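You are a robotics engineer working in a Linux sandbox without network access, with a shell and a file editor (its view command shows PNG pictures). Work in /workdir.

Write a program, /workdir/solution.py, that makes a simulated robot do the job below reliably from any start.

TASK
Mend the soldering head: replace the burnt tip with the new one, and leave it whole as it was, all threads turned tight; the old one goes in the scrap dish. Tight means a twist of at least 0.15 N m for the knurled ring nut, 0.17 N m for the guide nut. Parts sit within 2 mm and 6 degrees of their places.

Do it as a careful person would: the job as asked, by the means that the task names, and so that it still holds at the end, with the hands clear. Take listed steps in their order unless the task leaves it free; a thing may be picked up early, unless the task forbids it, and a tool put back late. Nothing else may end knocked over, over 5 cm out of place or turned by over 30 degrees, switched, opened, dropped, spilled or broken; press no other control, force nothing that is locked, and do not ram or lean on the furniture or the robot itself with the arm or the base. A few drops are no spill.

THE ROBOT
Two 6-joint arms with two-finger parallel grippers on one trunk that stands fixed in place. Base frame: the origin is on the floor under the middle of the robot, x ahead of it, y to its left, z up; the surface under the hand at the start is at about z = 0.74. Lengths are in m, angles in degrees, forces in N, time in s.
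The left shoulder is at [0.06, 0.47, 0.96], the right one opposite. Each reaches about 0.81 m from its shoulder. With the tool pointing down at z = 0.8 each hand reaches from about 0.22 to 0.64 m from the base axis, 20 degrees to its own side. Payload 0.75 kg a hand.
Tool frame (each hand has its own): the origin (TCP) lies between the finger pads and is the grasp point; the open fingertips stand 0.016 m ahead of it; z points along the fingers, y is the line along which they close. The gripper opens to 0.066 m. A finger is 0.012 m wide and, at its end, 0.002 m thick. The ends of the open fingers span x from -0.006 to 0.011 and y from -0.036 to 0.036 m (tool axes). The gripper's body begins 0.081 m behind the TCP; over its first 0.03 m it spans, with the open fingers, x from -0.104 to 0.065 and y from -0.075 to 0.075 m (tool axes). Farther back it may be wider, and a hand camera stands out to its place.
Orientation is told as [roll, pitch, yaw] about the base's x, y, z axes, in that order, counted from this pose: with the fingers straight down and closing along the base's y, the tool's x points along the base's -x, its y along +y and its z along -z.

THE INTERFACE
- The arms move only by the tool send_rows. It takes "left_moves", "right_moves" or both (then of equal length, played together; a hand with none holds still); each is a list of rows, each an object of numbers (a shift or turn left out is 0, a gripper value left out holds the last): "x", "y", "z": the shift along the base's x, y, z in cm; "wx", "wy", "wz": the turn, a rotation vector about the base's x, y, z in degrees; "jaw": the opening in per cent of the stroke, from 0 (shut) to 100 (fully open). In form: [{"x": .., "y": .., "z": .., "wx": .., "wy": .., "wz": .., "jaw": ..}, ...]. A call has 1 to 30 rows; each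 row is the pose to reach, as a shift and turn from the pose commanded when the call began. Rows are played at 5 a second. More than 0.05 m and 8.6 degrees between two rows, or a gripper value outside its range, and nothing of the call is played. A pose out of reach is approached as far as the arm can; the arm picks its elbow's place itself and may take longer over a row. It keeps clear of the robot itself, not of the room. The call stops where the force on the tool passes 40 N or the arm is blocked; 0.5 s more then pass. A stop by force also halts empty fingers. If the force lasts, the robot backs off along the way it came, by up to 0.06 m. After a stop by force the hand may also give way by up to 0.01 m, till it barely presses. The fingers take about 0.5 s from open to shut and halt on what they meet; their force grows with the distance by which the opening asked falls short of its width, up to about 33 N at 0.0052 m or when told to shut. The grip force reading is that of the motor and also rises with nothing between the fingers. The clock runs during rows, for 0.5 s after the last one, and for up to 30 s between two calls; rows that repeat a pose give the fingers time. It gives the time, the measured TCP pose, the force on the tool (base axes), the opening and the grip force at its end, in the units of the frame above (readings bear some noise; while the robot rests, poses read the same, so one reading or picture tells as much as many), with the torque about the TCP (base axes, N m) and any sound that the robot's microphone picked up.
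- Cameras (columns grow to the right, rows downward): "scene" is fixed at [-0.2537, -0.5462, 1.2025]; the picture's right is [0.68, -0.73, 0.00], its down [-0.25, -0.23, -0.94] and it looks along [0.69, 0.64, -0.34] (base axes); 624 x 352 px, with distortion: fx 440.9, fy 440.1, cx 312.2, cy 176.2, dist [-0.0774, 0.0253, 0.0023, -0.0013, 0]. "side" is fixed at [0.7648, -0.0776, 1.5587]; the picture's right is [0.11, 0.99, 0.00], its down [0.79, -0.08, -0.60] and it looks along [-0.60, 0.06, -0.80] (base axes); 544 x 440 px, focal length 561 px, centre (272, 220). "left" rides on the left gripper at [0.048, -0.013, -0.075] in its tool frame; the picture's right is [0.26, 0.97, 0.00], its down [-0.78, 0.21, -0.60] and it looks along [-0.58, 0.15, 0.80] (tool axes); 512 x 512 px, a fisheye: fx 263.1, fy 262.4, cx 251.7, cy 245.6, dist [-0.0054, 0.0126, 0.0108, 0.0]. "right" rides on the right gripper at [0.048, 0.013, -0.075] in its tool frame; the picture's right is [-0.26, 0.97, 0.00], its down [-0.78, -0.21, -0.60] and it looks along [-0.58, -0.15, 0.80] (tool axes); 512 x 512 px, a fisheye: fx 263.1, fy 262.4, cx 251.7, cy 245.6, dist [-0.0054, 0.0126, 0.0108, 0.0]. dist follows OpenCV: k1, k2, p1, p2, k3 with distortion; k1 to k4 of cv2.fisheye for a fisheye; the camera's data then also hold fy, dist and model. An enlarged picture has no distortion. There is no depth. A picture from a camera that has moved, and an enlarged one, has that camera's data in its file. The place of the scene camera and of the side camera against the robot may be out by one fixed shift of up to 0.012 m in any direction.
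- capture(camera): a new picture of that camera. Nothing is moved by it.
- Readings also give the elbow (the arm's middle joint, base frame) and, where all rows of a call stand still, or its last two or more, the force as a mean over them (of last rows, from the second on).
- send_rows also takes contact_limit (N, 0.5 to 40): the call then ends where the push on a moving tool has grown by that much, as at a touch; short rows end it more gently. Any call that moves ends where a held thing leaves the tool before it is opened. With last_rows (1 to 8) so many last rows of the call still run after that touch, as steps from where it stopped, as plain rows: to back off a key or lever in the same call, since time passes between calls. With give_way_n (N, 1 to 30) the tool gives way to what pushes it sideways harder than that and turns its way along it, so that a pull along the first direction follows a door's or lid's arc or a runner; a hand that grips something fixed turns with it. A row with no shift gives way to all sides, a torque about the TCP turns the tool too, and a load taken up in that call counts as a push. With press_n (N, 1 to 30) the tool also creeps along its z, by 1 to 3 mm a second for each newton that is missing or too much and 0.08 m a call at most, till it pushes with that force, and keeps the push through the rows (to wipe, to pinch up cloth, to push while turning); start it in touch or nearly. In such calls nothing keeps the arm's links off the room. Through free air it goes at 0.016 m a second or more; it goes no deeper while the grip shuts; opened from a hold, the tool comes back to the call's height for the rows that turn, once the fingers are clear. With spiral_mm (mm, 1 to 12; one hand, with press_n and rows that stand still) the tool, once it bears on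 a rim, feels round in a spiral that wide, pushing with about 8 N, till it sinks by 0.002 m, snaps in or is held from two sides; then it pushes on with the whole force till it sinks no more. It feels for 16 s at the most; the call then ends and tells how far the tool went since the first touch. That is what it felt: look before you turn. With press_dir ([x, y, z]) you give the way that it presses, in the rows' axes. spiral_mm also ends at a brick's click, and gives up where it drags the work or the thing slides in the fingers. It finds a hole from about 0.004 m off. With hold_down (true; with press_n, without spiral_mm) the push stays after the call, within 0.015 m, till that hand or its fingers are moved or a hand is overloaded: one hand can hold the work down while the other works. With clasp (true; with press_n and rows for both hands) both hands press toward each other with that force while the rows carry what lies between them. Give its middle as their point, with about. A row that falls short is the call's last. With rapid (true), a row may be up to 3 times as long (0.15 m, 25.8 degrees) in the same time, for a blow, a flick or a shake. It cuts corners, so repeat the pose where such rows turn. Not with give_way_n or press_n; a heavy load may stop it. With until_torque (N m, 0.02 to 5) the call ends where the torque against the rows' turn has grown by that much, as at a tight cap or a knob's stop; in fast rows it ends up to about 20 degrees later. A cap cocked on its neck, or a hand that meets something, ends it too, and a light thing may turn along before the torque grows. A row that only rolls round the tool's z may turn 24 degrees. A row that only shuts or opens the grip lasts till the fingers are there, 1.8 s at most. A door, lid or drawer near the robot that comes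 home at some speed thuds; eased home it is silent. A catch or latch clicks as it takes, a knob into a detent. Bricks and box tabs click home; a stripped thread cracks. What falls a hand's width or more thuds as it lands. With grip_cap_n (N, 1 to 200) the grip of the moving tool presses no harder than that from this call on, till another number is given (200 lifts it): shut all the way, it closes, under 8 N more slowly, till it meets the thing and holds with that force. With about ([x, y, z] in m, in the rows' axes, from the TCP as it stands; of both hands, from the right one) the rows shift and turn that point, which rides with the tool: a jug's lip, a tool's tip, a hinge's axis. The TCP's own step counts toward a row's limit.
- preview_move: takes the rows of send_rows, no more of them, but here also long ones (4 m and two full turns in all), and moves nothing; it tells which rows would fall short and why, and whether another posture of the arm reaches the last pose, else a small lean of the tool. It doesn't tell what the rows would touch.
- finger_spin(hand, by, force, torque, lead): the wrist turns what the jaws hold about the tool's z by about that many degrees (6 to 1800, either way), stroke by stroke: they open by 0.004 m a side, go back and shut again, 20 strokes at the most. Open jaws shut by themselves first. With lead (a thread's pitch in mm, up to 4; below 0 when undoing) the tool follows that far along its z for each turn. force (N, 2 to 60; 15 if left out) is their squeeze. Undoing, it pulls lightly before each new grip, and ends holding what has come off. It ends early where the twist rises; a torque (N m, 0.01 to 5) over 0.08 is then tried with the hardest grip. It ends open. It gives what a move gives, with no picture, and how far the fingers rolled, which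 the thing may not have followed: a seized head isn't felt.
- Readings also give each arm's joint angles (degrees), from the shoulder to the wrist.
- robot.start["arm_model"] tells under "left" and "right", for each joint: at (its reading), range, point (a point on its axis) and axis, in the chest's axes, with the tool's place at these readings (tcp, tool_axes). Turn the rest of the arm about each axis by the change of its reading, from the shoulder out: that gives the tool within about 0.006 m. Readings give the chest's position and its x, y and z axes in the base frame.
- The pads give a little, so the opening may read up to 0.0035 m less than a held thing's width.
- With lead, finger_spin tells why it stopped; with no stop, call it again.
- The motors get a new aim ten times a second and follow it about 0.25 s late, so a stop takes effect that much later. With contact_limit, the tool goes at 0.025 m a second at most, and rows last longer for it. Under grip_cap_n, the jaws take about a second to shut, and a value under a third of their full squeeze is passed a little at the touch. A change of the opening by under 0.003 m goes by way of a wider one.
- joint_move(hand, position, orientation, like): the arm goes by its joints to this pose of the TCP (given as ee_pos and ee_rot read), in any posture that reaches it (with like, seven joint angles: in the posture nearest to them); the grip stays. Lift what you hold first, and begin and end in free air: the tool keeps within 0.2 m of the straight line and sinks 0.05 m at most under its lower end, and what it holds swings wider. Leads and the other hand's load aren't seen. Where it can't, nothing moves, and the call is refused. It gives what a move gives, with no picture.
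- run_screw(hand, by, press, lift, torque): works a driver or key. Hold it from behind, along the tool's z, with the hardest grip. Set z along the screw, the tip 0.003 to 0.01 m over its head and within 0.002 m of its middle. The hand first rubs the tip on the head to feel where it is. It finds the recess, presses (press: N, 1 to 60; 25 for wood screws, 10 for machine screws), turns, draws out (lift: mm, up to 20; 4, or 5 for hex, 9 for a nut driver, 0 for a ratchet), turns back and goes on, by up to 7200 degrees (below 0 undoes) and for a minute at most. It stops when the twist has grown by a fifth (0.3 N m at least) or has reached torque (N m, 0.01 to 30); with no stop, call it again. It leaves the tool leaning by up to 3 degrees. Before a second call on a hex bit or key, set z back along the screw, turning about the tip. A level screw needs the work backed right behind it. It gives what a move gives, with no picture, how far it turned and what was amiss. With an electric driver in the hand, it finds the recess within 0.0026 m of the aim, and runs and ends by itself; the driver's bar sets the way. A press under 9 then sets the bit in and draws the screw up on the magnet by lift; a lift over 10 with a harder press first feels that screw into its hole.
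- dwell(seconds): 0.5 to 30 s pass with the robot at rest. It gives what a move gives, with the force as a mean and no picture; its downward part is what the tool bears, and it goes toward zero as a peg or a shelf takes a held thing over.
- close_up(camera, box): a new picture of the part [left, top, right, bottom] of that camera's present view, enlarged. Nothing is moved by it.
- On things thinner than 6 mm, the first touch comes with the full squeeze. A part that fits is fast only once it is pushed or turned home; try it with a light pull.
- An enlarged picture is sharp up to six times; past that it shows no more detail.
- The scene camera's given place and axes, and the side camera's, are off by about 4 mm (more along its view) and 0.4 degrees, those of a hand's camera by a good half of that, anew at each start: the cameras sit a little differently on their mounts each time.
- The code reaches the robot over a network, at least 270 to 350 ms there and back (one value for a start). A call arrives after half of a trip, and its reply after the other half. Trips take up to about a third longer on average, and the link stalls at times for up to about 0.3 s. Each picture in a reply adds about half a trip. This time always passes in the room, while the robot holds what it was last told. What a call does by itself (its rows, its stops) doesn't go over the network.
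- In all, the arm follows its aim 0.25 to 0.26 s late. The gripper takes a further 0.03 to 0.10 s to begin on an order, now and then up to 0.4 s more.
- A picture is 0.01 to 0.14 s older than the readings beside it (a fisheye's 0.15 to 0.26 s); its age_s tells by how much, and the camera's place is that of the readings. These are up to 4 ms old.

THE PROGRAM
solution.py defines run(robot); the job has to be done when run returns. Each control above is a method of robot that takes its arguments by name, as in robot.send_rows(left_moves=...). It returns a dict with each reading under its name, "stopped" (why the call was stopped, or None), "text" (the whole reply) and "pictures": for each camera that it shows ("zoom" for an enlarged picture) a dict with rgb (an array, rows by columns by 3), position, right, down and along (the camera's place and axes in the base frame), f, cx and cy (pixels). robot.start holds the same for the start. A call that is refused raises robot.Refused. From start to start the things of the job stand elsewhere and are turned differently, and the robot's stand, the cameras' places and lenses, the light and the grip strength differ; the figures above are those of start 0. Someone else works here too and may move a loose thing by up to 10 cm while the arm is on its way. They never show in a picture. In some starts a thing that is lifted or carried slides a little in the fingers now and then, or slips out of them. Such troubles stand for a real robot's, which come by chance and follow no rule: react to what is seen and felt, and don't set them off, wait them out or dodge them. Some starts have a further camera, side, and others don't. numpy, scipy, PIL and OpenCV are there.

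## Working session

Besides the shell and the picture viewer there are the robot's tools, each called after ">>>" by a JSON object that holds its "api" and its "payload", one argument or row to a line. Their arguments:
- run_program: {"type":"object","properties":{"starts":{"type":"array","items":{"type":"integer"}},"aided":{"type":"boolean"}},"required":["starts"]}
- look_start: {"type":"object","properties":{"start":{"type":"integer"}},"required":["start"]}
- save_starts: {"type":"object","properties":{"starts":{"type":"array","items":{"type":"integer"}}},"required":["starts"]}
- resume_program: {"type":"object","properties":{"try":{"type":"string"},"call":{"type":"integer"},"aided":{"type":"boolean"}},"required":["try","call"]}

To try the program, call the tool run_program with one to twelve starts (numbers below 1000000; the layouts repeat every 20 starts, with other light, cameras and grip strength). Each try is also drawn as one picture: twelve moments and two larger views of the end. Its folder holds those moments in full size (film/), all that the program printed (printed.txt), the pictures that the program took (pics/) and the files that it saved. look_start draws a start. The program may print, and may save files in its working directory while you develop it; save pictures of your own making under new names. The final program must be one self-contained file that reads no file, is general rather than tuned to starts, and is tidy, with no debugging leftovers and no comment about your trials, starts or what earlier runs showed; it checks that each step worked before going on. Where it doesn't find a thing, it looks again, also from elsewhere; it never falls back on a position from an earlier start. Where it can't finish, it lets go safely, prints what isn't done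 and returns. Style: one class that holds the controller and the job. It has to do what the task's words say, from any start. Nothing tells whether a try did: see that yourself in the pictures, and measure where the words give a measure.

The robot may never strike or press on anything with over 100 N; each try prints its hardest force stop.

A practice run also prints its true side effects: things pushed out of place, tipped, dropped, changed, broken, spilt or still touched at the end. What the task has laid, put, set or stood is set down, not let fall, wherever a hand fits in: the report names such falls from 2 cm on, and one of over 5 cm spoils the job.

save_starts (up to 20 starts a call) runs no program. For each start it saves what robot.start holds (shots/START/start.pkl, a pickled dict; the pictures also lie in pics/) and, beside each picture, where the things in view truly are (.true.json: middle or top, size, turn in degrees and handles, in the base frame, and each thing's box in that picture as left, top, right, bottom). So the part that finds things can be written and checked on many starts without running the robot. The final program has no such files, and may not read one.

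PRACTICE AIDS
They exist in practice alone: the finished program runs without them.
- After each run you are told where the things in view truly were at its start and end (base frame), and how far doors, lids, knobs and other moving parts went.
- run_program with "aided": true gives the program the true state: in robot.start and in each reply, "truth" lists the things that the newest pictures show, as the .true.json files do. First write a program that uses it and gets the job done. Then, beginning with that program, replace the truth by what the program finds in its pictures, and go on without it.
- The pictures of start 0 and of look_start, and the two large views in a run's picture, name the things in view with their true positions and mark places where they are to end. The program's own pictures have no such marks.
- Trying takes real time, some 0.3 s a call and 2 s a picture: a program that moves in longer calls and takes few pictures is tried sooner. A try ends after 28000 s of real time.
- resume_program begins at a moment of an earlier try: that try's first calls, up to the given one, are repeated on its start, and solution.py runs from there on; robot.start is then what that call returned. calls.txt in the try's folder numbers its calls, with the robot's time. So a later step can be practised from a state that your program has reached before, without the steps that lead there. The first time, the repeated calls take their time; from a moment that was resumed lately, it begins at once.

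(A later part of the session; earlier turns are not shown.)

```bash
cd /workdir; wc -l src/*.py; cat src/job.py
```

```text
   27 src/consts.py
  358 src/ctrl.py
  248 src/geom.py
  702 src/job.py
   52 src/kin.py
   87 src/kit.py
    4 src/main.py
  217 src/vision.py
 1695 total

    # ------------------------------------------------------------ finding things

    def find_kit(self, view, first):
        """Searches the table in front of the robot for the board with the stand on it."""
        back = inverse(self.where(view.arm.camera))
        kit = Record(solids=BOARD + STAND, middle=self.board.middle)
        places = [pose(at, heading * EZ) for at in lattice((300, 400, 500), range(-100, 301, 100))
                  for heading in range(-8, 9, 4)]
        fits = search(view, back, places, 100, 6, (6.0, 6, 6, 3, 3, 2), kit,
                      [(back @ self.where(view.arm), fingers(view.arm.gap, -70))])
        if not fits or fits[0].agreement < 0.48 or fits[0].points < 300:
            return False
        if first:
            found = inverse(back) @ fits[0].place
            level = pose(apply(found, kit.middle) * [1, 1, 0], heading_of(found) * EZ)
            self.assume(self.board, None, level, (30, 30, 2, 0, 0, 6))
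        return self.observe(view, self.stand, fits[0].place) and self.observe(view, self.board)

    def find_dish(self, view):
        """Finds the dish by its colour, then by its outline."""
        board = self.where(self.board)
        patch = red_patch(view, inverse(self.where(view.arm.camera)) @ board, np.array([0, -150, BOARD_TOP + 14]))
        if patch is None or not (88 < patch.sides[0] < 125 and 62 < patch.sides[1] < 95):
            return False
        on_board = clearance(patch.place[None, :3, 3] - 18 * EZ, BOARD[:1])[0] < 15
        level = raised(patch.place, (BOARD_TOP if on_board else TABLE_TOP) - patch.place[2, 3])
        self.assume(self.dish, self.board, level, (5, 5, 0.3, 0.3, 0.3, 4))
        self.observe(view, self.dish)
        return True

    def not_red_in_dish(self, view, *sought):
        """The points of the dish's mouth that are in sight and yet do not look red."""
        mouth = apply(inverse(self.where(view.arm.camera)) @ self.where(self.dish), DISH_MOUTH)
        seen = in_sight(view, mouth, self.in_the_way(view, self.dish, *sought))
        return DISH_MOUTH[seen[~looks_red(view, project(view, mouth[seen]))]]

    def find_in_dish(self, view, tip):
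        """Looks into the dish, from right over it, for a patch of a tip's size."""
        eye = apply(inverse(self.where(self.dish)), self.where(view.arm.camera)[:3, 3])
        patch = self.not_red_in_dish(view, tip) if np.linalg.norm(eye[:2]) < 130 and self.find_dish(view) else ()
        if not 0.035 < len(patch) / len(DISH_MOUTH) < 0.16:
            return False
        lying = resting(patch.mean(0), 4, 0, tip.falls[0]) @ pose(-tip.middle)
        self.expect(tip, self.board, self.dish.place @ lying, (5, 5, 1, 1, 1, 45))
        return True

    def floor_under(self, spot):
        """Height of what a small thing would rest on at this spot of the board's frame."""
        column = lattice([spot[0]], [spot[1]], np.arange(TABLE_TOP, 762.1, 0.2))
        floors = (np.eye(4), BOARD), (self.stand.place, STAND[:1]), (self.dish.place, DISH[:1])
        inside = [clearance(apply(inverse(place), column), solids) < 0.05 for place, solids in floors]
        return column[np.any(inside, axis=0), 2].max(initial=TABLE_TOP)

    def with_rider(self, part):
        """A part, and the ring nut if that rides on it."""
        return [each for each in self.parts if part in (each, each.parent)]

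    def expect(self, part, parent, place, spread):
        """Takes a part to be at a place; a ring nut that rides on it has sunk onto the floor or its thread."""
        self.assume(part, parent, place, spread)
        for nut in self.parts:
            if nut.parent is part:
                on_thread = inverse(part.home) @ raised(nut.home, nut.thread)
                self.assume(nut, part, on_thread if parent is self.stand else np.eye(4), (0.3, 0.3, 0.5, 0.5, 0.5, 0))

    def find_seated(self, whole, part):
        """Looks for a part at the places where it can be caught: upright or, on the stud's end, askew."""
        lifts = dict.fromkeys((part.thread, part.thread / 2, 0, *part.ledges[1:]))
        seats = [(self.stand, raised(part.home, lift), 3) for lift in lifts]
        if part is self.guide_nut:
            seats.append((self.stand, raised(part.home, part.thread + 1), 16))
        if part is self.new_tip:
            seats.append((self.board, NEW_TIP_SEAT, 3))
        if part is self.old_tip:
            seats.append((self.sleeve.parent, self.sleeve.place, 3))
        for parent, place, tilt in seats:
            across = 0.4 + tilt / 10
            self.expect(part, parent, place, (across, across, 1.5, tilt, tilt, 6 if part.headings else 0))
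            if self.inspect(whole, part, CERTAIN if parent is self.stand else PLAIN):
                return True
        return False

    def find_fallen(self, whole, part, around):
        """Searches a square of the floor, around a spot of the board's frame, for a part at rest."""
        tiles = around + lattice(range(-45, 46, 30), range(-45, 46, 30))
        tiles = tiles[(TABLE_FRONT < tiles[:, 0]) & (tiles[:, 0] < LEAFLET_FRONT)]
        if not len(tiles):
            return False
        view = self.enlarged(whole, apply(self.where(self.board), around), 230)
        back, bodies = inverse(self.where(view.arm.camera)) @ self.where(self.board), self.with_rider(part)
        others = self.in_the_way(view, *bodies)
        overlook(view, others)
        places = []
        for spot in tiles:
            floor = self.floor_under(spot)
            places += [resting(spot, floor, heading, rest) for rest in (UPRIGHT, *part.falls)
                       for heading in (range(0, 360, 9) if rest[0] % 180 or part.headings else (0,))]
        body = Record(solids=[solid for each in bodies for solid in each.solids], middle=part.middle)
        for fit in search(view, back, places, 30, 2, (2, 2, 1.5, 1.5, 1.5, 4), body, others)[:3]:
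            place = inverse(back) @ fit.place
            axis = apply(raised(place, 2), np.linspace(4, part.height - 4, 5)[:, None] * EZ)
            free = self.room_for(part, axis, (self.board, self.stand, self.dish, *self.parts)) > 3
            if fit.agreement > 0.4 and free and axis[:, 0].mean() < LEAFLET_FRONT:
                self.expect(part, self.board, place, (1.5, 1.5, 2, 3, 3, 2))
                if self.inspect(whole, part, CERTAIN):
                    return True
        return False

    def find_part(self, whole, part):
        """Searches a view for a part, from under the hand outward."""
        under = apply(inverse(self.where(self.board)), self.where(whole.arm)[:3, 3]) * [1, 1, 0] + BOARD_TOP * EZ
        squares = sorted(lattice((-120, 0, 120), (-120, 0, 120)), key=np.linalg.norm)
        return (part is self.old_tip and self.find_in_dish(whole, part) or self.find_seated(whole, part)
                or any(self.find_fallen(whole, part, under + shift) for shift in squares))

    def look_around(self, point, found):
        """Takes a hand to a point, and to places about it, till `found(arm)` is true."""
        for shift in ((0, 0, 0), (-30, -140, 0), (-30, 140, 0), (-110, 0, 0), (70, -70, 0), (70, 70, 0), (0, -260, 0)):
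            choices = []
            for arm in [arm for arm in self.arms if arm.load] or self.arms:
                outward = bearing(point + shift - arm.chain.points[0])
                goal = self.leant(arm, self.overhead(arm, pose(point + shift, pointing(outward))))
                strain = self.strain(arm, goal)
                if strain < math.inf and lean_of(goal) < 30 and self.joints_for(arm, goal) is not None:
                    choices.append((strain + 0.5 * arm.parked, arm, goal))
            if choices:
                _, arm, goal = min(choices, key=lambda choice: choice[0])
                self.travel(arm, goal)
                if not arm.load:
                    self.set_gap(arm, STROKE)
                if found(arm):
                    return True
        return False

    def find_again(self, thing):
        """Looks for the kit, the dish or a part, beginning over the place where it was last known to be."""
        def found(arm):
            if thing is self.board:
                return self.find_kit(self.picture(arm), True)
            return self.find_dish(self.look(arm)) if thing is self.dish else self.find_part(self.look(arm), thing)

        parent, place = thing.parent, thing.place
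        if not self.look_around(apply(self.where(thing), thing.middle) + 260 * thing.large * EZ, found):
            self.assume(thing, parent, place, (3, 3, 3, 3, 3, 3))
            raise Trouble(f"the {thing.name} was not found", thing)

    def survey(self):
        """Calibrates the hand cameras by the fingers, and finds the kit and the dish."""
        views = []
        for arm in self.arms:
            view = self.noted(arm, self.robot.start["pictures"][arm.name])
            self.observe(self.enlarged(view, apply(self.where(arm), (5, 0, 5)), 98), arm)
            if self.find_kit(view, not views):
                views.insert(0, view)
        if not views:
            self.board.place = pose((380, 20, 0))
            self.find_again(self.board)
        if not any(self.find_dish(view) for view in views):
            self.dish.place = pose((0, -210, TABLE_TOP))
            self.find_again(self.dish)

    # ------------------------------------------------------------ choosing arms, grips and places

    def strain(self, arm, goal, lift=0.0, spare=0.0):
        """How awkward a tool pose is for an arm; infinite if it, or a lift from it, leaves no reach to spare."""
        if lean_of(goal) > 66 or abs(goal[2, 1]) > 0.56 or apply(goal, WRIST)[0] < TRUNK_FRONT:
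            return math.inf
        reach = self.wrist_from_shoulder(arm, goal)
        stretch = max(np.linalg.norm(reach), np.linalg.norm(reach + lift * EZ))
        if stretch > LONGEST_REACH - spare:
            return math.inf
        roll = wrap(heading_of(goal) + 180 - bearing(reach))
        return (roll / 120) ** 2 + lean_of(goal) / 6 + 10 * abs(goal[2, 1]) + max(stretch - 540, 0) / 100

    def gaps_for(self, part, grip):
        """Finger gaps on a part and round it, for a tool pose in its frame."""
        return np.array([part.width, part.opening]) + part.oblong * (abs(grip[1, 1]) > 0.7)

    def crowding(self, goal, part, gap):
        """How short of room the open hand is, handling a part at this tool pose: 0 is roomy, 1 just fits."""
        things = [(self.where(thing), thing.solids) for thing in (self.board, self.stand, self.dish, *self.parts)
                  if thing not in self.with_rider(part)] + [(self.where(self.board), SURROUNDINGS)]
        worst = 0.0
        for points, beside, below, leeway in ((GRIPPER_BODY, 12, 6, 5), (finger_points(gap), 3, 0, 2.4)):
            points = apply(raised(goal, beside - below), points)
            least = min(clearance(apply(inverse(place), points), solids).min() for place, solids in things)
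            worst = max(worst, (beside - least) / leeway)
        return worst

    def off_floor(self, goal, width):
        """A tool pose, raised if need be so that the fingertips, shut on a part, stay just off the floor."""
        tips = apply(inverse(self.where(self.board)) @ goal, finger_points(width + 2))
        return raised(goal, max(self.floor_under(tips[tips[:, 2].argmin()]) + 0.5 - tips[:, 2].min(), 0))

    def easiest(self, arm, part, grip, places, lift):
        """Least cost, and the place among several that has it, of handling a part with this arm and grip."""
        spare, fits = (0, 1.4) if arm.load else (4, 1.0)
        strains, best = [self.strain(arm, place @ grip, lift, spare) for place in places], (math.inf, None)
        width, opening = self.gaps_for(part, grip)
        for index in np.argsort(strains):
            if strains[index] >= best[0]:
                break
            goal = self.off_floor(places[index] @ grip, width)
            crowding = self.crowding(goal, part, opening) if goal[2, 3] < (places[index] @ grip)[2, 3] + 9 else math.inf
            cost = strains[index] + 12 * crowding
            if crowding < fits and cost < best[0] and self.joints_for(arm, goal) is not None:
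                best = cost, places[index]
        return best

    def grip_on(self, part, heading, lean=0.0, shift=(0, 0, 0)):
        """Tool pose in a part's frame; a nut is held on the axis of the wrist's roll."""
        return pose(part.hold + shift, pointing(heading, lean)) @ pose((0 if part.thread else -3, 0, -8))

    def takes(self, part, place):
        """The ways to take a part that rests at a base pose."""
        if tilt_of(place) < 25:
            grips = [self.grip_on(part, heading, lean) for heading in part.headings or (0,) for lean in LEANS]
        else:
            grips = [self.grip_on(part, heading, lean, shift) for heading in ((0, 180) if part.headings else (0,))
                     for lean in range(-180, 180, 6) for shift in part.shifts]
        starts = [place] if part.headings else spun(place)
        ways = [(arm, grip, *self.easiest(arm, part, grip, starts, part.ledges[0] + 8))
                for arm in self.arms for grip in grips]
        return [Record(arm=arm, grip=grip, cost=cost, start=start)
                for arm, grip, cost, start in ways if cost < math.inf]

    def best_take(self, part, takes, site):
        """The best of the ways to take a part with which it can also be put at a site, else None."""
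        spots, best = [self.where(site.frame) @ place for place in site.places], (math.inf, None)
        for take in sorted(takes, key=lambda take: take.cost):
            if take.cost < best[0]:
                cost = take.cost + self.easiest(take.arm, part, take.grip, spots, site.entry + 8)[0]
                best = (cost, take) if cost < best[0] else best
        return best[1]

    def plan_turning(self, nut, way):
        """Arm, and its tool pose in the stand's frame, from which a nut's strokes begin (way 1 undoes)."""
        stand, choices = self.where(self.stand), []
        for arm in self.arms:
            for stance in nut.stances:
                goal = self.leant(arm, stand @ nut.home @ self.grip_on(nut, stance))
                choices.append((self.strain(arm, goal), arm, goal))
        for _, arm, goal in sorted(choices, key=lambda choice: choice[0]):
            joints = self.joints_for(arm, goal)
            if joints is not None and abs(joints[5]) + nut.stroke / 2 < 168 and lean_of(goal) < 10:
                return arm, inverse(stand) @ goal @ pose(turn=way * nut.stroke / 2 * EZ)
        raise Trouble(f"no arm can turn the {nut.name}")

    def room_for(self, part, points, things):
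        """Distance from points of the board's frame to the nearest of some things, a part itself aside."""
        points = apply(self.where(self.board), points)
< truncated lines 263-425 >
...         centred = self.joints_for(arm, goal(height()), arm.joints)
                self.send(arm, [] if centred is None else [arm.aim + centred - arm.joints])
            if height() > ledge - 2.5:
                self.send(arm, [arm.aim] * 3, press_n=4, spiral_mm=3, press_dir=[0, 0, -1])
                self.regain_aim(arm)
                self.loosen(self.stand, (0.5, 0.5, 0, 0, 0, 0.3))
            if height() > ledge - 2.5 or np.linalg.norm(self.miss(arm, goal(0), foot)[:2]) > 5:
                return False
        for depth in (1.5, 2.5):
            if height() > 0.8:
                self.glide(arm, goal(-depth), 35, free=False)
        return height() < site.play

    def put(self, arm, site, spot):
        """Sets the load down at a spot of a site."""
        part = arm.load
        goal = lambda lift: raised(self.where(site.frame) @ spot, lift) @ inverse(part.place)
        self.travel(arm, goal(site.entry + 10))
        self.look_at(arm, site)
        self.glide(arm, goal(site.entry + 10), 130)
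        self.line_up(arm, lambda: goal(site.entry + 4), site)
        if not self.slide_on(arm, goal, site):
            self.glide(arm, raised(self.where(arm), 35), 40)
            raise Trouble(f"the {part.name} does not go on")
        self.let_go(arm, self.stand if site.frame is self.stand else self.board)
        self.glide(arm, raised(self.where(arm), 35), 60)

    def see_resting(self, arm, part):
        """Makes sure that a part which was set down on a floor has come to rest there."""
        foot, floor = part.place[:3, 3], self.floor_under(apply(part.place, part.middle))
        if tilt_of(part.place) < 15:
            place = resting(foot, floor, heading_of(part.place), UPRIGHT)
            self.expect(part, self.board, place, (1.5, 1.5, 0.5, 0.5, 0.5, 1.5 if part.headings else 0))
        else:
            place = resting(foot, floor, bearing(part.place[:3, 2]), part.falls[0])
            self.expect(part, self.board, place, (4, 4, 1, 1.5, 1.5, 8))
        whole = self.look(arm)
        for each in self.with_rider(part)[::-1]:
            if not self.inspect(whole, each):
                raise Trouble(f"the {each.name} is not seen where it was set down", each)

    def carry(self, part, wanted):
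        """Brings a part to the first site that it can reach, if need be by stopovers; tells the arm."""
        for _ in range(4):
            sites = itertools.chain(wanted, self.stopovers(part, wanted))
            if part.parent not in self.arms:
                takes = self.takes(part, self.where(part))
                take = takes and next(filter(None, (self.best_take(part, takes, site) for site in sites)), None)
                if not take:
                    raise Trouble(f"no arm can take the {part.name}")
                self.spin(part, take.start)
                self.take(part, take.arm, take.grip)
            arm = part.parent
            for index, site in enumerate(itertools.chain(wanted, self.stopovers(part, wanted))):
                spots = [self.where(site.frame) @ place for place in site.places]
                spot = self.easiest(arm, part, inverse(part.place), spots, site.entry + 4)[1]
                if spot is not None:
                    break
            else:
                raise Trouble(f"the {part.name} cannot be put down as it is held")
            self.put(arm, site, inverse(self.where(site.frame)) @ spot)
            if site.frame is not self.stand:
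                self.see_resting(arm, part)
            if index < len(wanted):
                return arm
        raise Trouble(f"no grip on the {part.name} serves")

    def stands_aside(self, part):
        return part.parent is self.board and tilt_of(part.place) < 10 and self.room_aside(part, part.place) > 12

    def shelve(self, part):
        """Stands a part on the board, out of the way."""
        if not self.stands_aside(part):
            self.carry(part, self.shelves(part))

    def bare_tip(self):
        """Takes the sleeve off; should the tip come along inside, it is bared where the two were set down."""
        self.shelve(self.sleeve)
        tip, arm = self.old_tip, next(arm for arm in self.arms if not arm.parked)
        parent, place = tip.parent, tip.place
        self.assume(tip, self.board, self.sleeve.place, (0.4, 0.4, 1, 1, 1, 0))
        if self.inspect(self.look(arm), tip, PLAIN):
            raise Trouble("the burnt tip came along in the sleeve")
        self.assume(tip, parent, place, (0.2, 0.2, 0.1, 0, 0, 0) if parent is self.stand else (2, 2, 0.3, 0.5, 0.5, 0))

    def in_dish(self, part):
        middle = apply(inverse(self.where(self.dish)) @ self.where(part), part.middle)
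        return part.parent is self.board and (np.abs(middle) < (47, 32, 25)).all()

    def scrap(self, part):
        """Lays a tip in the dish, leaning far over with its foot on the floor."""
        self.shelve(self.sleeve)
        sites = []
        for tilt, askew in ((60, 45), (45, 60), (45, 90), (30, 90)):
            lying = pose((-22, 0, 2 + 6.1 * math.sin(math.radians(tilt))), tilt * EY)
            places = [pose(turn=turn * EZ) @ lying @ pose(turn=side * EZ) for side in (0, 180) for end in (0, 180)
                      for turn in range(end - askew, end + askew + 1, 15)]
            sites.append(Record(frame=self.dish, places=places, ledges=(), across=3.0, entry=16, play=9))
        if not self.in_dish(part):
            self.carry(part, sites)
        if not self.in_dish(part):
            raise Trouble(f"the {part.name} is not in the dish")

    def seated(self, part):
        return part.parent is self.stand and self.risen(part) < part.thread + 2.5 and tilt_of(part.place) < 9

    def fit(self, part):
        """Puts a part on the head; a nut is left at the start of its thread."""
        place = raised(part.home, part.thread)
        if part.parent in self.arms and self.turned(part, part.as_taken):
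            self.shelve(part)
        if not self.seated(part):
            site = Record(frame=self.stand, places=[place] if part.headings else spun(place), ledges=part.ledges,
                          across=1.0 if part is self.sleeve else 0.45, entry=part.ledges[0], play=2.5)
            arm = self.carry(part, [site])
            self.expect(part, self.stand, place, (0.3, 0.3, 2.0, 0.7, 0.7, 0.5 if part.headings else 0))
            self.loosen(self.stand, (0.5, 0.5, 0, 0, 0, 0.3))
            if not (self.inspect(self.look(arm), part) and self.seated(part)):
                raise Trouble(f"the {part.name} does not sit on the head", part)
        self.expect(part, self.stand, place, (0.2, 0.2, 0.3, 0.3, 0.3, 0))
        if self.ring_nut.parent is part:
            self.attach(self.ring_nut, self.stand)

    # ------------------------------------------------------------ threads

    def risen(self, part):
        """Height of a part on the head over its seat."""
        return part.place[2, 3] - part.home[2, 3]

    def spin_nut(self, arm, nut, way, strokes):
        """Strokes that each grip, roll, let go and roll back; the nut is expected to follow its thread."""
        start, end = arm.aim, arm.aim + way * nut.stroke * arm.undoing
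        together = 30 // (4 + 2 * math.ceil(nut.stroke / 23.5))
        for done in range(0, strokes, together):
            count = min(together, strokes - done)
            stop = self.send(arm, [start, end, end, end, start, start] * count, ([0] * 3 + [nut.opening] * 3) * count)
            if stop:
                raise Trouble(f"turning the {nut.name} was {stop}")

    def follow_nut(self, arm, nut, stance, turn):
        """After a turn (degrees, undoing): sees how high the nut is, and centres the hand on it again."""
        height = np.clip(self.risen(nut) + turn / 360 * nut.pitch, 0, nut.thread)
        nut.place = raised(nut.place, height - self.risen(nut))
        self.loosen(nut, (0.05, 0.05, 0.1 + abs(turn) / 720, 0, 0, 0))
        self.loosen(self.stand, (1, 1, 0, 0, 0, 0.7))
        if not self.inspect(self.look(arm), nut) and height > nut.thread - 1.5:
            raise Trouble(f"the {nut.name} is not on its thread", nut)
        self.settle(arm, self.where(self.stand) @ stance, 0.7, height=1.8)

    def unscrew(self, nut):
        """Turns a nut till it rests loose on the start of its thread, at the last with a look after each stroke."""
        if nut.parent is self.sleeve:
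            self.attach(nut, self.stand)
        if not self.seated(nut):
            return
        arm, stance = self.plan_turning(nut, 1)
        self.reach_round(arm, nut, lambda: self.where(self.stand) @ stance)
        start = arm.aim
        self.send(arm, [start + angle * arm.undoing for angle in (0, 2, 6, 12, 20, 30, 40, 40, 40, 0, 0)],
                  [0] * 8 + [nut.opening] * 3)
        turned, strokes = 40, math.ceil(400 / nut.stroke)
        needed = 360 * max(nut.thread - self.risen(nut), 0) / nut.pitch + 150
        while turned < needed or self.risen(nut) < nut.thread - 1:
            if turned > needed + 1800:
                raise Trouble(f"the {nut.name} does not come off")
            count = min(max(int((needed - 170 - turned) / nut.stroke), 1), strokes)
            self.spin_nut(arm, nut, 1, count)
            self.follow_nut(arm, nut, stance, count * nut.stroke)
            turned += count * nut.stroke
        self.assume(nut, self.stand, raised(nut.home, nut.thread), (0.2, 0.2, 0.3, 0, 0, 0))
        if nut is self.ring_nut:
            self.attach(nut, self.sleeve)

    def twist(self, arm):
        """Torque that resists tightening."""
        return -arm.torque @ self.where(arm)[:3, 2]

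    def feel_stroke(self, arm, nut):
        """One tightening stroke that stops at a rise of the twist; tells whether there was one."""
        start = arm.aim
        self.set_gap(arm, 0)
        angles = np.linspace(0, nut.stroke, nut.stroke // 12 + 1)[1:]
        stop = self.send(arm, [start - angle * arm.undoing for angle in angles], until_torque=SNUG)
        felt, back = stop is not None or self.twist(arm) > SNUG + 0.04, arm.aim + (start - arm.aim) * ROLL
        self.send(arm, [arm.aim, back, back], [nut.opening] * 3)
        self.regain_aim(arm)
        return felt

    def draw_tight(self, arm, nut):
        """Small steps till the twist stays at TIGHT; tells whether it got there."""
        start, twists = arm.aim, [0.0]
        self.set_gap(arm, 0)
        tight = False
        while not tight and len(twists) < 16:
            self.send(arm, [arm.aim - 4 * arm.undoing] * 2)
            twists.append(self.twist(arm))
            tight = np.mean(sorted(twists)[-2:]) > TIGHT
        self.send(arm, [arm.aim, start, start], [nut.opening] * 3)
        return tight

    def screw_tight(self, nut):
        """Runs a nut down its thread and draws it tight."""
        if not self.seated(nut):
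            self.fit(nut)
        arm, stance = self.plan_turning(nut, -1)
        self.reach_round(arm, nut, lambda: self.where(self.stand) @ stance)
        free_run = 360 * (min(self.risen(nut), nut.thread) / nut.pitch - 0.8)
        turned, strokes = 0, math.ceil(400 / nut.stroke)
        while turned < 4300:
            count = min(strokes, int((free_run - turned) / nut.stroke))
            felt = False
            if turned and count > 0:
                self.spin_nut(arm, nut, -1, count)
            else:
                count = 0
                while not felt and count < (strokes if turned else 1):
                    felt, count = self.feel_stroke(arm, nut), count + 1
            turned += count * nut.stroke
            if turned > nut.stroke or felt:
                self.follow_nut(arm, nut, stance, -count * nut.stroke)
            if felt and self.risen(nut) < 1.5 and self.draw_tight(arm, nut):
                self.assume(nut, self.stand, nut.home, (0.2, 0.2, 0.1, 0, 0, 0))
                self.loosen(self.stand, (1, 1, 0, 0, 0, 1))
                return
        raise Trouble(f"the {nut.name} does not get tight")

    # ------------------------------------------------------------ the job

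    def steps(self):
        return [
            ("find the kit", self.survey),
            ("unscrew the guide nut", lambda: self.unscrew(self.guide_nut)),
            ("take off the guide nut", lambda: self.shelve(self.guide_nut)),
            ("take off the wire guide", lambda: self.shelve(self.guide)),
            ("unscrew the ring nut", lambda: self.unscrew(self.ring_nut)),
            ("take off the sleeve and the ring nut", self.bare_tip),
            ("scrap the burnt tip", lambda: self.scrap(self.old_tip)),
            ("fit the new tip", lambda: self.fit(self.new_tip)),
            ("fit the sleeve and the ring nut", lambda: self.fit(self.sleeve)),
            ("tighten the ring nut", lambda: self.screw_tight(self.ring_nut)),
            ("fit the wire guide", lambda: self.fit(self.guide)),
            ("fit the guide nut", lambda: self.fit(self.guide_nut)),
            ("tighten the guide nut", lambda: self.screw_tight(self.guide_nut)),
        ]

    def attempt(self, name, step):
        """Tries a step several times, first finding again whatever went missing."""
        missing, searches = None, 0
        for _ in range(6):
            try:
                if missing:
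                    searches += 1
                    self.find_again(missing)
                missing, searches = None, 0
                step()
                return True
            except (Trouble, self.robot.Refused, np.linalg.LinAlgError) as trouble:
                print(f"{name}: {trouble}")
                missing = getattr(trouble, "missing", None) or missing
                if searches > 1:
                    break
        return False

    def withdraw(self):
        """Sets down whatever is still held, and takes both hands away from the work."""
        for arm in self.arms:
            if arm.load and not self.attempt(f"set down the {arm.load.name}", lambda part=arm.load: self.shelve(part)):
                self.attempt("lower the hand", lambda: self.lower_load(arm))
        for arm in self.arms:
            self.attempt("take the hand away", lambda: self.park(arm))

    def lower_load(self, arm):
        """Lets go of a load as soon as it touches whatever is under it."""
        if arm.load:
            self.regain_aim(arm)
            rows = [{"z": -1.0 * step} for step in range(1, 26)]
            self.sense(self.robot.send_rows(**{f"{arm.name}_moves": rows}, contact_limit=8))
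            arm.aim, arm.aim_known = arm.joints, False
            self.let_go(arm, self.board)

    def run(self):
        undone = []
        for name, step in self.steps():
            tip_astray = undone == ["scrap the burnt tip"] and self.old_tip.parent is self.board
            if (undone and not tip_astray) or not self.attempt(name, step):
                undone.append(name)
        self.withdraw()
        print("Not done: " + "; ".join(undone) if undone else "The head is whole again with its new tip.")
```

```bash
cd /workdir; cat src/consts.py; cat src/ctrl.py
```

```text
# ---------------------------------------------------------------- how the arms behave

STROKE = 66.0
HARDEST_GRIP = 200
LONGEST_REACH = 594.0    # from the shoulder to the wrist
TRUNK_FRONT = 235.0    # the wrist stays ahead of this, clear of the robot's body
PARKED = np.array([10.0, 0, 90, 0, 90, 10])
ROLL = np.eye(6)[5]
# Commanded minus reached joint angle after a move downward (first row) and upward (second row).
LAGS = np.array([[-0.15, -1.9, -0.85, -0.18, -0.2, -0.18], [0.12, -0.25, -0.1, 0.18, 0.2, 0.18]])
LAG_PLAY = np.array([0.15, 0.7, 0.4, 0.12, 0.15, 0.12])
LEARNING = np.array([0.3, 0.5, 0.25, 0.15, 0.15, 0.15])
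STILL = np.array([0.025, 0.08, 0.06, 0.06, 0.06, 0.15])
# How far the true joint angles lie from their readings, and how that changes over a long move.
SLIP = (1, 1, 1, 2.5, 2.5, 3)
SLIP_DRIFT = np.array([0.03, 0.05, 0.05, 0.15, 0.15, 0.15])
ROOT_DRIFT = np.array([0.4, 0.4, 0.5, 0, 0, 0])
# Leans of the hand against a part's axis with which the part is fitted.
LEANS = (0, 3, 6, 10, 15, 20, 25, 30, 35, -3, -6, -15, -25, -35)
# Proof asked of a picture for a part that is sought in the open, and for one that peeps out of another.
CERTAIN, PLAIN = 2.0, 1.0
# How far a held part is taken to have shifted and turned in the fingers, first and when it is not seen there.
PLAY_IN_FINGERS = ((0.3, 0.05, 1, 0.2, 1.5, 0.2), (3, 0.3, 5, 1, 8, 1), (5, 0.3, 6, 1, 25, 1))
# Twist readings (N m) that tell of a nut that meets its seat, and of one that is well past tight.
SNUG, TIGHT = 0.1, 0.29


# ---------------------------------------------------------------- the controller and the job

class Trouble(Exception):
    """A step that could not be done; `missing` is a thing that has to be found before the next try."""

    def __init__(self, text, missing=None):
        super().__init__(text)
        self.missing = missing


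class SolderingHeadRepair:
    """Keeps a tree of frames (arms, cameras, things) whose places a Kalman filter takes from pictures."""

    def __init__(self, robot):
        self.robot = robot
        self.frames, self.doubt = [], np.zeros((0, 0))
        self.arms = [self.new_arm(name) for name in ("left", "right")]
        self.board = self.new_frame("board", None, np.eye(4), np.zeros(6), BOARD, (0, 0, 750), large=True)
        self.stand = self.new_frame("stand", self.board, np.eye(4), (1, 1, 0, 0, 0, 1), STAND, (0, -10, 790), True)
        self.dish = self.new_frame("scrap dish", self.board, np.eye(4), np.zeros(6), DISH, 10 * EZ)

        self.guide_nut = self.new_part("guide nut", GUIDE_NUT, STUD + 858 * EZ, height=14, width=23.2, opening=32,
                                       hold=(0, 0, 13), ledges=(6,), thread=6.0, pitch=1.0, stroke=70,
                                       stances=(-90, 90), shelf=(-60, 145), falls=((90, 12.5), (44, 4.8), (180, 14)))
        self.guide = self.new_part("wire guide", GUIDE, STUD + 848 * EZ, height=34, width=17.3, opening=32,
                                   hold=(0, 25.5, 11), ledges=(22, 8), headings=(-90, 90), oblong=26, shelf=(0, 150),
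                                   falls=((90, 9), (-90, 9)), shifts=((0, -15.5, -2.5),))
        self.ring_nut = self.new_part("ring nut", RING_NUT, 825 * EZ, height=16, width=23.8, opening=34,
                                      hold=(0, 0, 10.5), ledges=(62.5, 29.5), thread=4.5, pitch=0.75, stroke=180,
                                      stances=range(-180, 180, 30), shelf=(-58, 194), falls=((90, 13), (180, 16.5)))
        self.sleeve = self.new_part("sleeve", SLEEVE, 834 * EZ, height=36, width=11.2, opening=26,
                                    hold=(0, 0, 31), ledges=(67, 52), shelf=(-58, 194), falls=((94, 13),), squeeze=11)
        self.old_tip, self.new_tip = (
            self.new_part(name, TIP, 832 * EZ, height=60, width=7.5, opening=17, hold=(0, 0, 36), ledges=(25.4,),
                          shelf=SPARE_SHELVES[0], falls=((92, 6.1),), shifts=((0, 0, 0), (0, 0, -14)))
            for name in ("burnt tip", "new tip"))
        self.assume(self.new_tip, self.board, NEW_TIP_SEAT, (0.6, 0.6, 0.1, 0.5, 0.5, 0))
        self.parts = [self.guide_nut, self.guide, self.ring_nut, self.sleeve, self.old_tip, self.new_tip]
        self.sense(robot.start)

    # ------------------------------------------------------------ frames and their doubt

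    def new_frame(self, name, parent, place, spread, solids=(), middle=(0, 0, 0), large=False):
        frame = Record(name=name, parent=parent, place=place, solids=solids, middle=np.array(middle, float),
                       large=large, chain=None, slot=slice(len(self.doubt), len(self.doubt) + 6))
        self.doubt = block_diag(self.doubt, np.diag(np.square(spread, dtype=float)))
        self.frames.append(frame)
        return frame

    def new_arm(self, name):
        start = self.robot.start
        chain = chain_of(start["arm_model"][name], np.array(start["chest position"]) * 1000)
        root = self.new_frame(f"{name} shoulder", None, np.eye(4), (3, 3, 3, 0, 0, 0))
        arm = self.new_frame(name, root, None, SLIP, middle=(3, 0, 0))
        mount = inverse(chain.tool) @ view_of(start["pictures"][name]).told
        camera = self.new_frame(f"{name} camera", arm, mount, (2, 2, 2, 0.2, 0.2, 0.2))
        vars(arm).update(chain=chain, camera=camera, told_mount=mount, slip=np.zeros(6), seen_at=chain.at,
                         aim=chain.at, aim_known=False, lags=LAGS.copy(), load=None, parked=False,
                         undoing=-np.sign(chain.axes[5] @ chain.tool[:3, 2]) * ROLL)
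        return arm

    def new_part(self, name, solids, home, height, hold, **traits):
        """A part of the head.

        hold: the point that goes between the pads; width, opening: finger gaps on it and round it;
        ledges: heights over its seat at which it may catch going on; shelf: where it waits on the pad;
        headings, oblong: those at which a part that is not round is held, and how much wider it is crosswise;
        falls, shifts: the ways in which it rests when it has fallen over, and how far from `hold` it is then taken;
        thread, pitch: of a nut; stroke, stances: the free turn of the hand, and headings of its middle.
        """
        part = self.new_frame(name, self.stand, pose(home), (0.2, 0.2, 0.1, 0, 0, 0), solids, height / 2 * EZ)
        vars(part).update(headings=None, oblong=0, thread=0.0, shifts=((0, 0, 0),), squeeze=HARDEST_GRIP)
        vars(part).update(traits, home=pose(home), hold=np.array(hold, float), height=height)
        return part

    def where(self, frame):
        """Believed pose of a frame in the base frame; an arm's frame is that of its tool."""
        own = forward(frame.chain, frame.joints + frame.slip) if frame.chain else frame.place
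        return own if frame.parent is None else self.where(frame.parent) @ own

    def slopes(self, frame):
        """How a frame shifts and turns (base axes) with each value that the filter estimates."""
        if frame is None:
            return np.zeros((6, len(self.doubt)))
        slopes = self.slopes(frame.parent)
        if frame.chain:
            tool, own = forward(frame.chain, frame.joints + frame.slip, True)
            slopes[:, frame.slot] = adjoint(pose(tool[:3, 3])) @ own
        else:
            slopes[:, frame.slot] = adjoint(self.where(frame) @ pose(frame.middle))
        return slopes

    def slopes_between(self, frame, other):
        """The same against another frame, in the first one's axes and about its middle."""
        return adjoint(inverse(self.where(frame) @ pose(frame.middle))) @ (self.slopes(frame) - self.slopes(other))

    def revise(self, change):
        for frame in self.frames:
            step = change[frame.slot]
            if frame.chain:
                frame.slip = frame.slip + step
            else:
                frame.place = frame.place @ about(frame.middle, step[3:], step[:3])

    def loosen(self, frame, spread, axes=None):
        """Admits that a frame may have moved by that much, in its own axes or in those of a base pose."""
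        into = np.eye(6) if axes is None else adjoint(inverse(self.where(frame) @ pose(frame.middle)) @ axes)
        self.doubt[frame.slot, frame.slot] += into @ np.diag(np.square(spread)) @ into.T

    def assume(self, frame, parent, place, spread):
        """Puts a frame at a place of another one, in whose axes the spread is told; what was believed is forgotten."""
        frame.parent, frame.place = parent, place
        self.doubt[frame.slot], self.doubt[:, frame.slot] = 0, 0
        self.loosen(frame, spread, self.where(frame) @ pose(frame.middle, place[:3, :3].T))

    def attach(self, frame, parent):
        """Lets a frame, where it is, ride on another one."""
        change = np.eye(len(self.doubt))
        change[frame.slot] = self.slopes_between(frame, parent)
        self.doubt = change @ self.doubt @ change.T
        frame.parent, frame.place = parent, inverse(self.where(parent)) @ self.where(frame)

    def spin(self, part, place):
        """Redraws the frame of a round part, turned about its axis so that it has this base pose."""
        turn = inverse(self.where(part)) @ place
        change = np.eye(len(self.doubt))
        change[part.slot, part.slot] = adjoint(inverse(turn))
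        self.doubt = change @ self.doubt @ change.T
        part.place = part.place @ turn

    # ------------------------------------------------------------ readings and moves

    def sense(self, reply):
        for arm in self.arms:
            read = lambda key: np.array(reply[f"{arm.name}_{key}"], float)
            axes = Rotation.from_euler("xyz", read("ee_rot"), degrees=True).as_matrix() @ pointing(0)
            arm.joints = solve(arm.chain, pose(read("ee_pos") * 1000, axes), read("joint angles")[arm.chain.moving])[0]
            arm.gap, arm.force, arm.torque = read("finger_gap") * 1000, read("contact_force"), read("wrist_torque")
            arm.solids = fingers(arm.gap)
        return reply

    def hand(self, arm, joints):
        """True pose of the tool at these joint readings."""
        return arm.parent.place @ forward(arm.chain, joints + arm.slip)

    def joints_for(self, arm, goal, near=None):
        """Joint readings at which the tool truly is at `goal`, else None; without `near`, wrist unflipped."""
        start = PARKED if near is None else near + arm.slip
        joints, miss = solve(arm.chain, inverse(arm.parent.place) @ goal, start)
        joints = joints - arm.slip
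        low, high = arm.chain.range.T + [[2], [-2]]
        if near is None:
            joints[5], low[3:], high[3:] = wrap(joints[5]), (-80, 12, -165), (80, 120, 165)
        return joints if miss < 0.05 and ((low < joints) & (joints < high)).all() else None

    def wrist_from_shoulder(self, arm, goal):
        return apply(goal, WRIST) - apply(arm.parent.place, arm.chain.points[1])

    def leant(self, arm, goal):
        """The tool pose, leaning outward as far as the arm needs to reach it."""
        for _ in range(60):
            reach = self.wrist_from_shoulder(arm, goal)
            if np.linalg.norm(reach) < LONGEST_REACH:
                break
            goal = about(apply(goal, 8 * EZ), unit(np.cross(goal[:3, 2], reach))) @ goal
        return goal

    def swing_to(self, arm, joints):
        """Free-air move by the joints; it also makes the commanded pose known."""
        goal = forward(arm.chain, joints)
        angles = Rotation.from_matrix(goal[:3, :3] @ pointing(0)).as_euler("xyz", degrees=True)
        like = np.zeros(7)
        like[arm.chain.moving] = joints
        self.sense(self.robot.joint_move(hand=arm.name, position=(goal[:3, 3] / 1000).tolist(),
                                         orientation=angles.tolist(), like=like.tolist()))
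        arm.aim, arm.aim_known = joints.copy(), True

    def regain_aim(self, arm):
        if not arm.aim_known:
            self.swing_to(arm, arm.joints + arm.lags.mean(0))

    def send(self, arm, aims, gaps=None, **options):
        """Plays commanded joint angles, and finger gaps, as rows; returns why they stopped early."""
        legs = zip([arm.aim, *aims], aims, gaps or [None] * len(aims))
        steps = [(step, gap) for start, end, gap in legs for step in row_steps(arm.chain, start, end)]
        for first in range(0, len(steps), 30):
            origin, rows = forward(arm.chain, arm.aim), []
            for aim, gap in steps[first:first + 30]:
                way = difference(origin, forward(arm.chain, aim)) * [0.1, 0.1, 0.1, 1, 1, 1]
                rows.append(dict(zip(("x", "y", "z", "wx", "wy", "wz"), way.tolist())))
                if gap is not None:
                    rows[-1]["jaw"] = 100 * gap / STROKE
            reply = self.sense(self.robot.send_rows(**{f"{arm.name}_moves": rows}, **options))
            stop = reply["stopped"] or ("held short of its goal" if "out of reach" in reply["text"] else None)
            arm.aim = aim
            if stop or "press_n" in options:
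                arm.aim, arm.aim_known = arm.joints + np.clip(0, *arm.lags), False
            if arm.load and (arm.gap < arm.load.width - 4 or "left the tool" in (stop or "")):
                self.lose(arm)
            if stop:
                return stop
        return None

    def follow(self, arm, path, gap=None, free=True):
        """Leads the joints along a path, taking up each one's friction lag where it sets off."""
        at, lag, aims = arm.joints, arm.aim - arm.joints, []
        way = np.zeros(6, int)
        for joints in path:
            way = np.where(np.abs(joints - at) > STILL, np.sign(joints - at), way).astype(int)
            at = np.where(np.abs(joints - at) > STILL, joints, at)
            aims.append((at, way))
        sets_off = np.array([next((way[k] for _, way in aims if way[k]), 0) for k in range(6)])
        lag_for = lambda way: np.where(way == 0, lag, np.where(way > 0, arm.lags[1], arm.lags[0]))
        aims = [arm.joints + lag_for(sets_off)] + [at + lag_for(np.where(way, way, sets_off)) for at, way in aims]
        before, farthest = arm.joints, aims[-1]
        aims += [farthest, at + arm.lags.mean(0)]
        stop = self.send(arm, aims, [gap] * len(aims))
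        if stop:
            raise Trouble(f"the {arm.name} arm was {stop}")
        for k in np.flatnonzero(np.abs(at - before) > 2 * STILL) if free and arm.aim_known else ():
            side = int(way[k] > 0)
            learnt = arm.lags[side, k] + LEARNING[k] * (farthest[k] - arm.joints[k] - arm.lags[side, k])
            arm.lags[side, k] = np.clip(learnt, LAGS[side, k] - LAG_PLAY[k], LAGS[side, k] + LAG_PLAY[k])

    def glide(self, arm, goal, speed=100.0, gap=None, free=True):
        """Moves the tool on a straight line, leaning it where the arm would fall short."""
        start = self.where(arm)
        way = difference(start, goal)
        path = [arm.joints]
        for share in eased(max(7 * np.linalg.norm(way[:3]) / speed, np.linalg.norm(way[3:]) / 5)):
            path.append(self.joints_for(arm, self.leant(arm, between(start, goal, share)), path[-1]))
            if path[-1] is None:
                raise Trouble(f"the {arm.name} hand cannot reach {np.round(goal[:3, 3])}")
        self.follow(arm, path[1:], gap, free)

    def sweep(self, arm, goal):
        """Moves through free air to a tool pose, with each joint turning evenly."""
        start, joints = arm.joints, self.joints_for(arm, self.leant(arm, goal))
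        if joints is None:
            raise Trouble(f"the {arm.name} arm has no posture for {np.round(goal[:3, 3])}")
        way = difference(self.where(arm), self.hand(arm, joints))
        count = max(np.linalg.norm(way[:3]) / 27, np.linalg.norm(way[3:]) / 5, np.abs(joints - start).max() / 7)
        self.follow(arm, [start + share * (joints - start) for share in eased(count)])

    def miss(self, arm, goal, point):
        """Shift that `point` of the tool still has to make, and the turn, to be at `goal`."""
        now = self.where(arm)
        return np.r_[apply(goal, point) - apply(now, point), difference(now, goal)[3:]]

    def nudge(self, arm, goal, point):
        """Brings a point of the tool over its goal with the wrist alone, whose steps are finest."""
        miss = self.miss(arm, goal, point)
        slopes = np.array([self.miss(arm, self.hand(arm, arm.joints + step), point) for step in np.eye(6)[3:]]).T
        weights = np.array([1, 1, 0.05, 0.3, 0.3, 0.3])
        step = np.linalg.lstsq(slopes * weights[:, None], miss * weights, rcond=None)[0]
        step = np.r_[0, 0, 0, step * (np.abs(step) > STILL[3:] / 2)]
        lag = np.where(step > 0, arm.lags[1], arm.lags[0])
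        self.send(arm, [np.where(step != 0, arm.joints + step + lag, arm.aim)])

    def settle(self, arm, goal, across, point=(0, 0, 10), height=1.6):
        """Corrects till a point of the tool is that near its goal, asking less with each try."""
        for patience in np.linspace(1, 1.6, 12):
            miss = self.miss(arm, goal, point) / patience
            if np.linalg.norm(miss[:2]) > max(2.2, across) or abs(miss[2]) > height or np.linalg.norm(miss[3:]) > 1:
                self.glide(arm, goal, 30)
            elif np.linalg.norm(miss[:2]) > across:
                self.nudge(arm, goal, point)
            else:
                return
        miss = self.miss(arm, goal, point)
        if np.linalg.norm(miss[:2]) > across + 3 or abs(miss[2]) > height + 4 or np.linalg.norm(miss[3:]) > 4:
            arm.aim, arm.aim_known = arm.joints, False
            raise Trouble(f"the {arm.name} hand does not get to its place")

    def set_gap(self, arm, gap, squeeze=HARDEST_GRIP):
        self.send(arm, [arm.aim] * 2, [gap] * 2, grip_cap_n=squeeze)

    # ------------------------------------------------------------ seeing

    def picture(self, arm):
        return self.noted(arm, self.robot.capture(camera=arm.name)["pictures"][arm.name])

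    def enlarged(self, whole, point, size):
        """Close-up of `size` mm around a point, from the camera that took the whole picture."""
        spot = apply(inverse(self.where(whole.arm.camera)), point)
        half = np.clip(whole.focal[0] * math.atan2(size / 2, np.linalg.norm(spot)), 43, 130)
        u, v = np.clip(project(whole, spot), half, whole.size - half)
        window = [int(u - half), int(v - half), int(u + half), int(v + half)]
        return self.noted(whole.arm, self.robot.close_up(camera=whole.arm.name, box=window)["pictures"]["zoom"])

    def noted(self, arm, picture):
        """View of a hand camera; the farther the arm has moved, the less its calibration is trusted."""
        view = view_of(picture)
        view.arm = arm
        arm.joints = solve(arm.chain, view.told @ inverse(arm.told_mount), arm.joints)[0]
        moved = 0.03 + min(np.linalg.norm((arm.joints - arm.seen_at) * [1, 1, 1, 0.5, 0.5, 0.2]) / 30, 1.0)
        arm.seen_at = arm.joints
        self.loosen(arm, SLIP_DRIFT * math.sqrt(moved))
        self.loosen(arm.parent, ROOT_DRIFT * math.sqrt(moved))
        return view

    def in_the_way(self, view, *bodies):
        """Poses in camera axes and solids of all that may hide these bodies."""
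        back = inverse(self.where(view.arm.camera))
        things = [(thing, thing.solids) for thing in (self.board, self.stand, self.dish, *self.parts)]
        things += [(arm, fingers(arm.gap, -70)) for arm in self.arms]
        return [(back @ self.where(thing), solids) for thing, solids in things if thing not in bodies]

    def observe(self, view, body, near=None, proof=0.0):
        """Fits a body's outline to a view and, if it agrees, revises all frames by it.

        `near` is its pose in camera axes, where a search has told that already.
        `proof` asks for more than the least agreement, the more so the fewer points of the outline are seen.
        """
        camera = view.arm.camera
        expect = lambda: inverse(self.where(camera)) @ self.where(body)
        slopes = self.slopes_between(body, camera)
        sight = apply(inverse(expect()), np.zeros(3)) - body.middle
        depth, turn = (0.001, 0.04) if body.large else (0.005, 0.3)
        floor = block_diag(0.06 ** 2 * np.eye(3) + np.outer(sight, sight) * depth ** 2, np.eye(3) * turn ** 2)
        doubt = slopes @ self.doubt @ slopes.T + floor
        others = self.in_the_way(view, body)
        if near is None:
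            fit = track(view, expect(), doubt, body, others)
        else:
            fit = fit_pose(view, near, expect(), doubt, body, others)
        miss = offset(expect(), fit.place, body.middle)
        fit.surprise = math.sqrt(miss @ np.linalg.solve(doubt, miss))
        view.fit = fit
        if fit.points < 20 or fit.agreement < 0.45 + proof / math.sqrt(fit.points) or fit.surprise > 7:
            return False
        gain = self.doubt @ slopes.T @ np.linalg.inv(doubt)
        self.revise(gain @ miss)
        left = offset(expect(), fit.place, body.middle) - (miss - slopes @ gain @ miss)
        self.revise(gain @ left)
        self.doubt = self.doubt - gain @ (doubt - fit.doubt) @ gain.T
        return True

    def look(self, arm):
        """Takes a picture, and from it the hand's place against as much of the kit as is in view."""
        view = self.picture(arm)
        for widening in (1, 3):
            shown = {body.name: (self.observe(view, body), view.fit.points) for body in (self.stand, self.board)}
            if not any(points > 180 and not seen for seen, points in shown.values()):
                return view
            if not shown["board"][0]:
                self.loosen(arm, widening * 5 * SLIP_DRIFT)
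            self.loosen(self.stand, widening * np.array([2, 2, 0, 0, 0, 1.5]))
        if not any(seen for seen, _ in shown.values()):
            raise Trouble(f"the {arm.name} camera does not see the kit", self.board)
        return view

    def inspect(self, whole, part, proof=0.0):
        """Takes a part's place from a close-up; tells whether it was seen."""
        middle, size = apply(self.where(part), part.middle), 90 if part.headings else max(50, 1.6 * part.height)
        return self.observe(self.enlarged(whole, middle, size), part, proof=proof)
```

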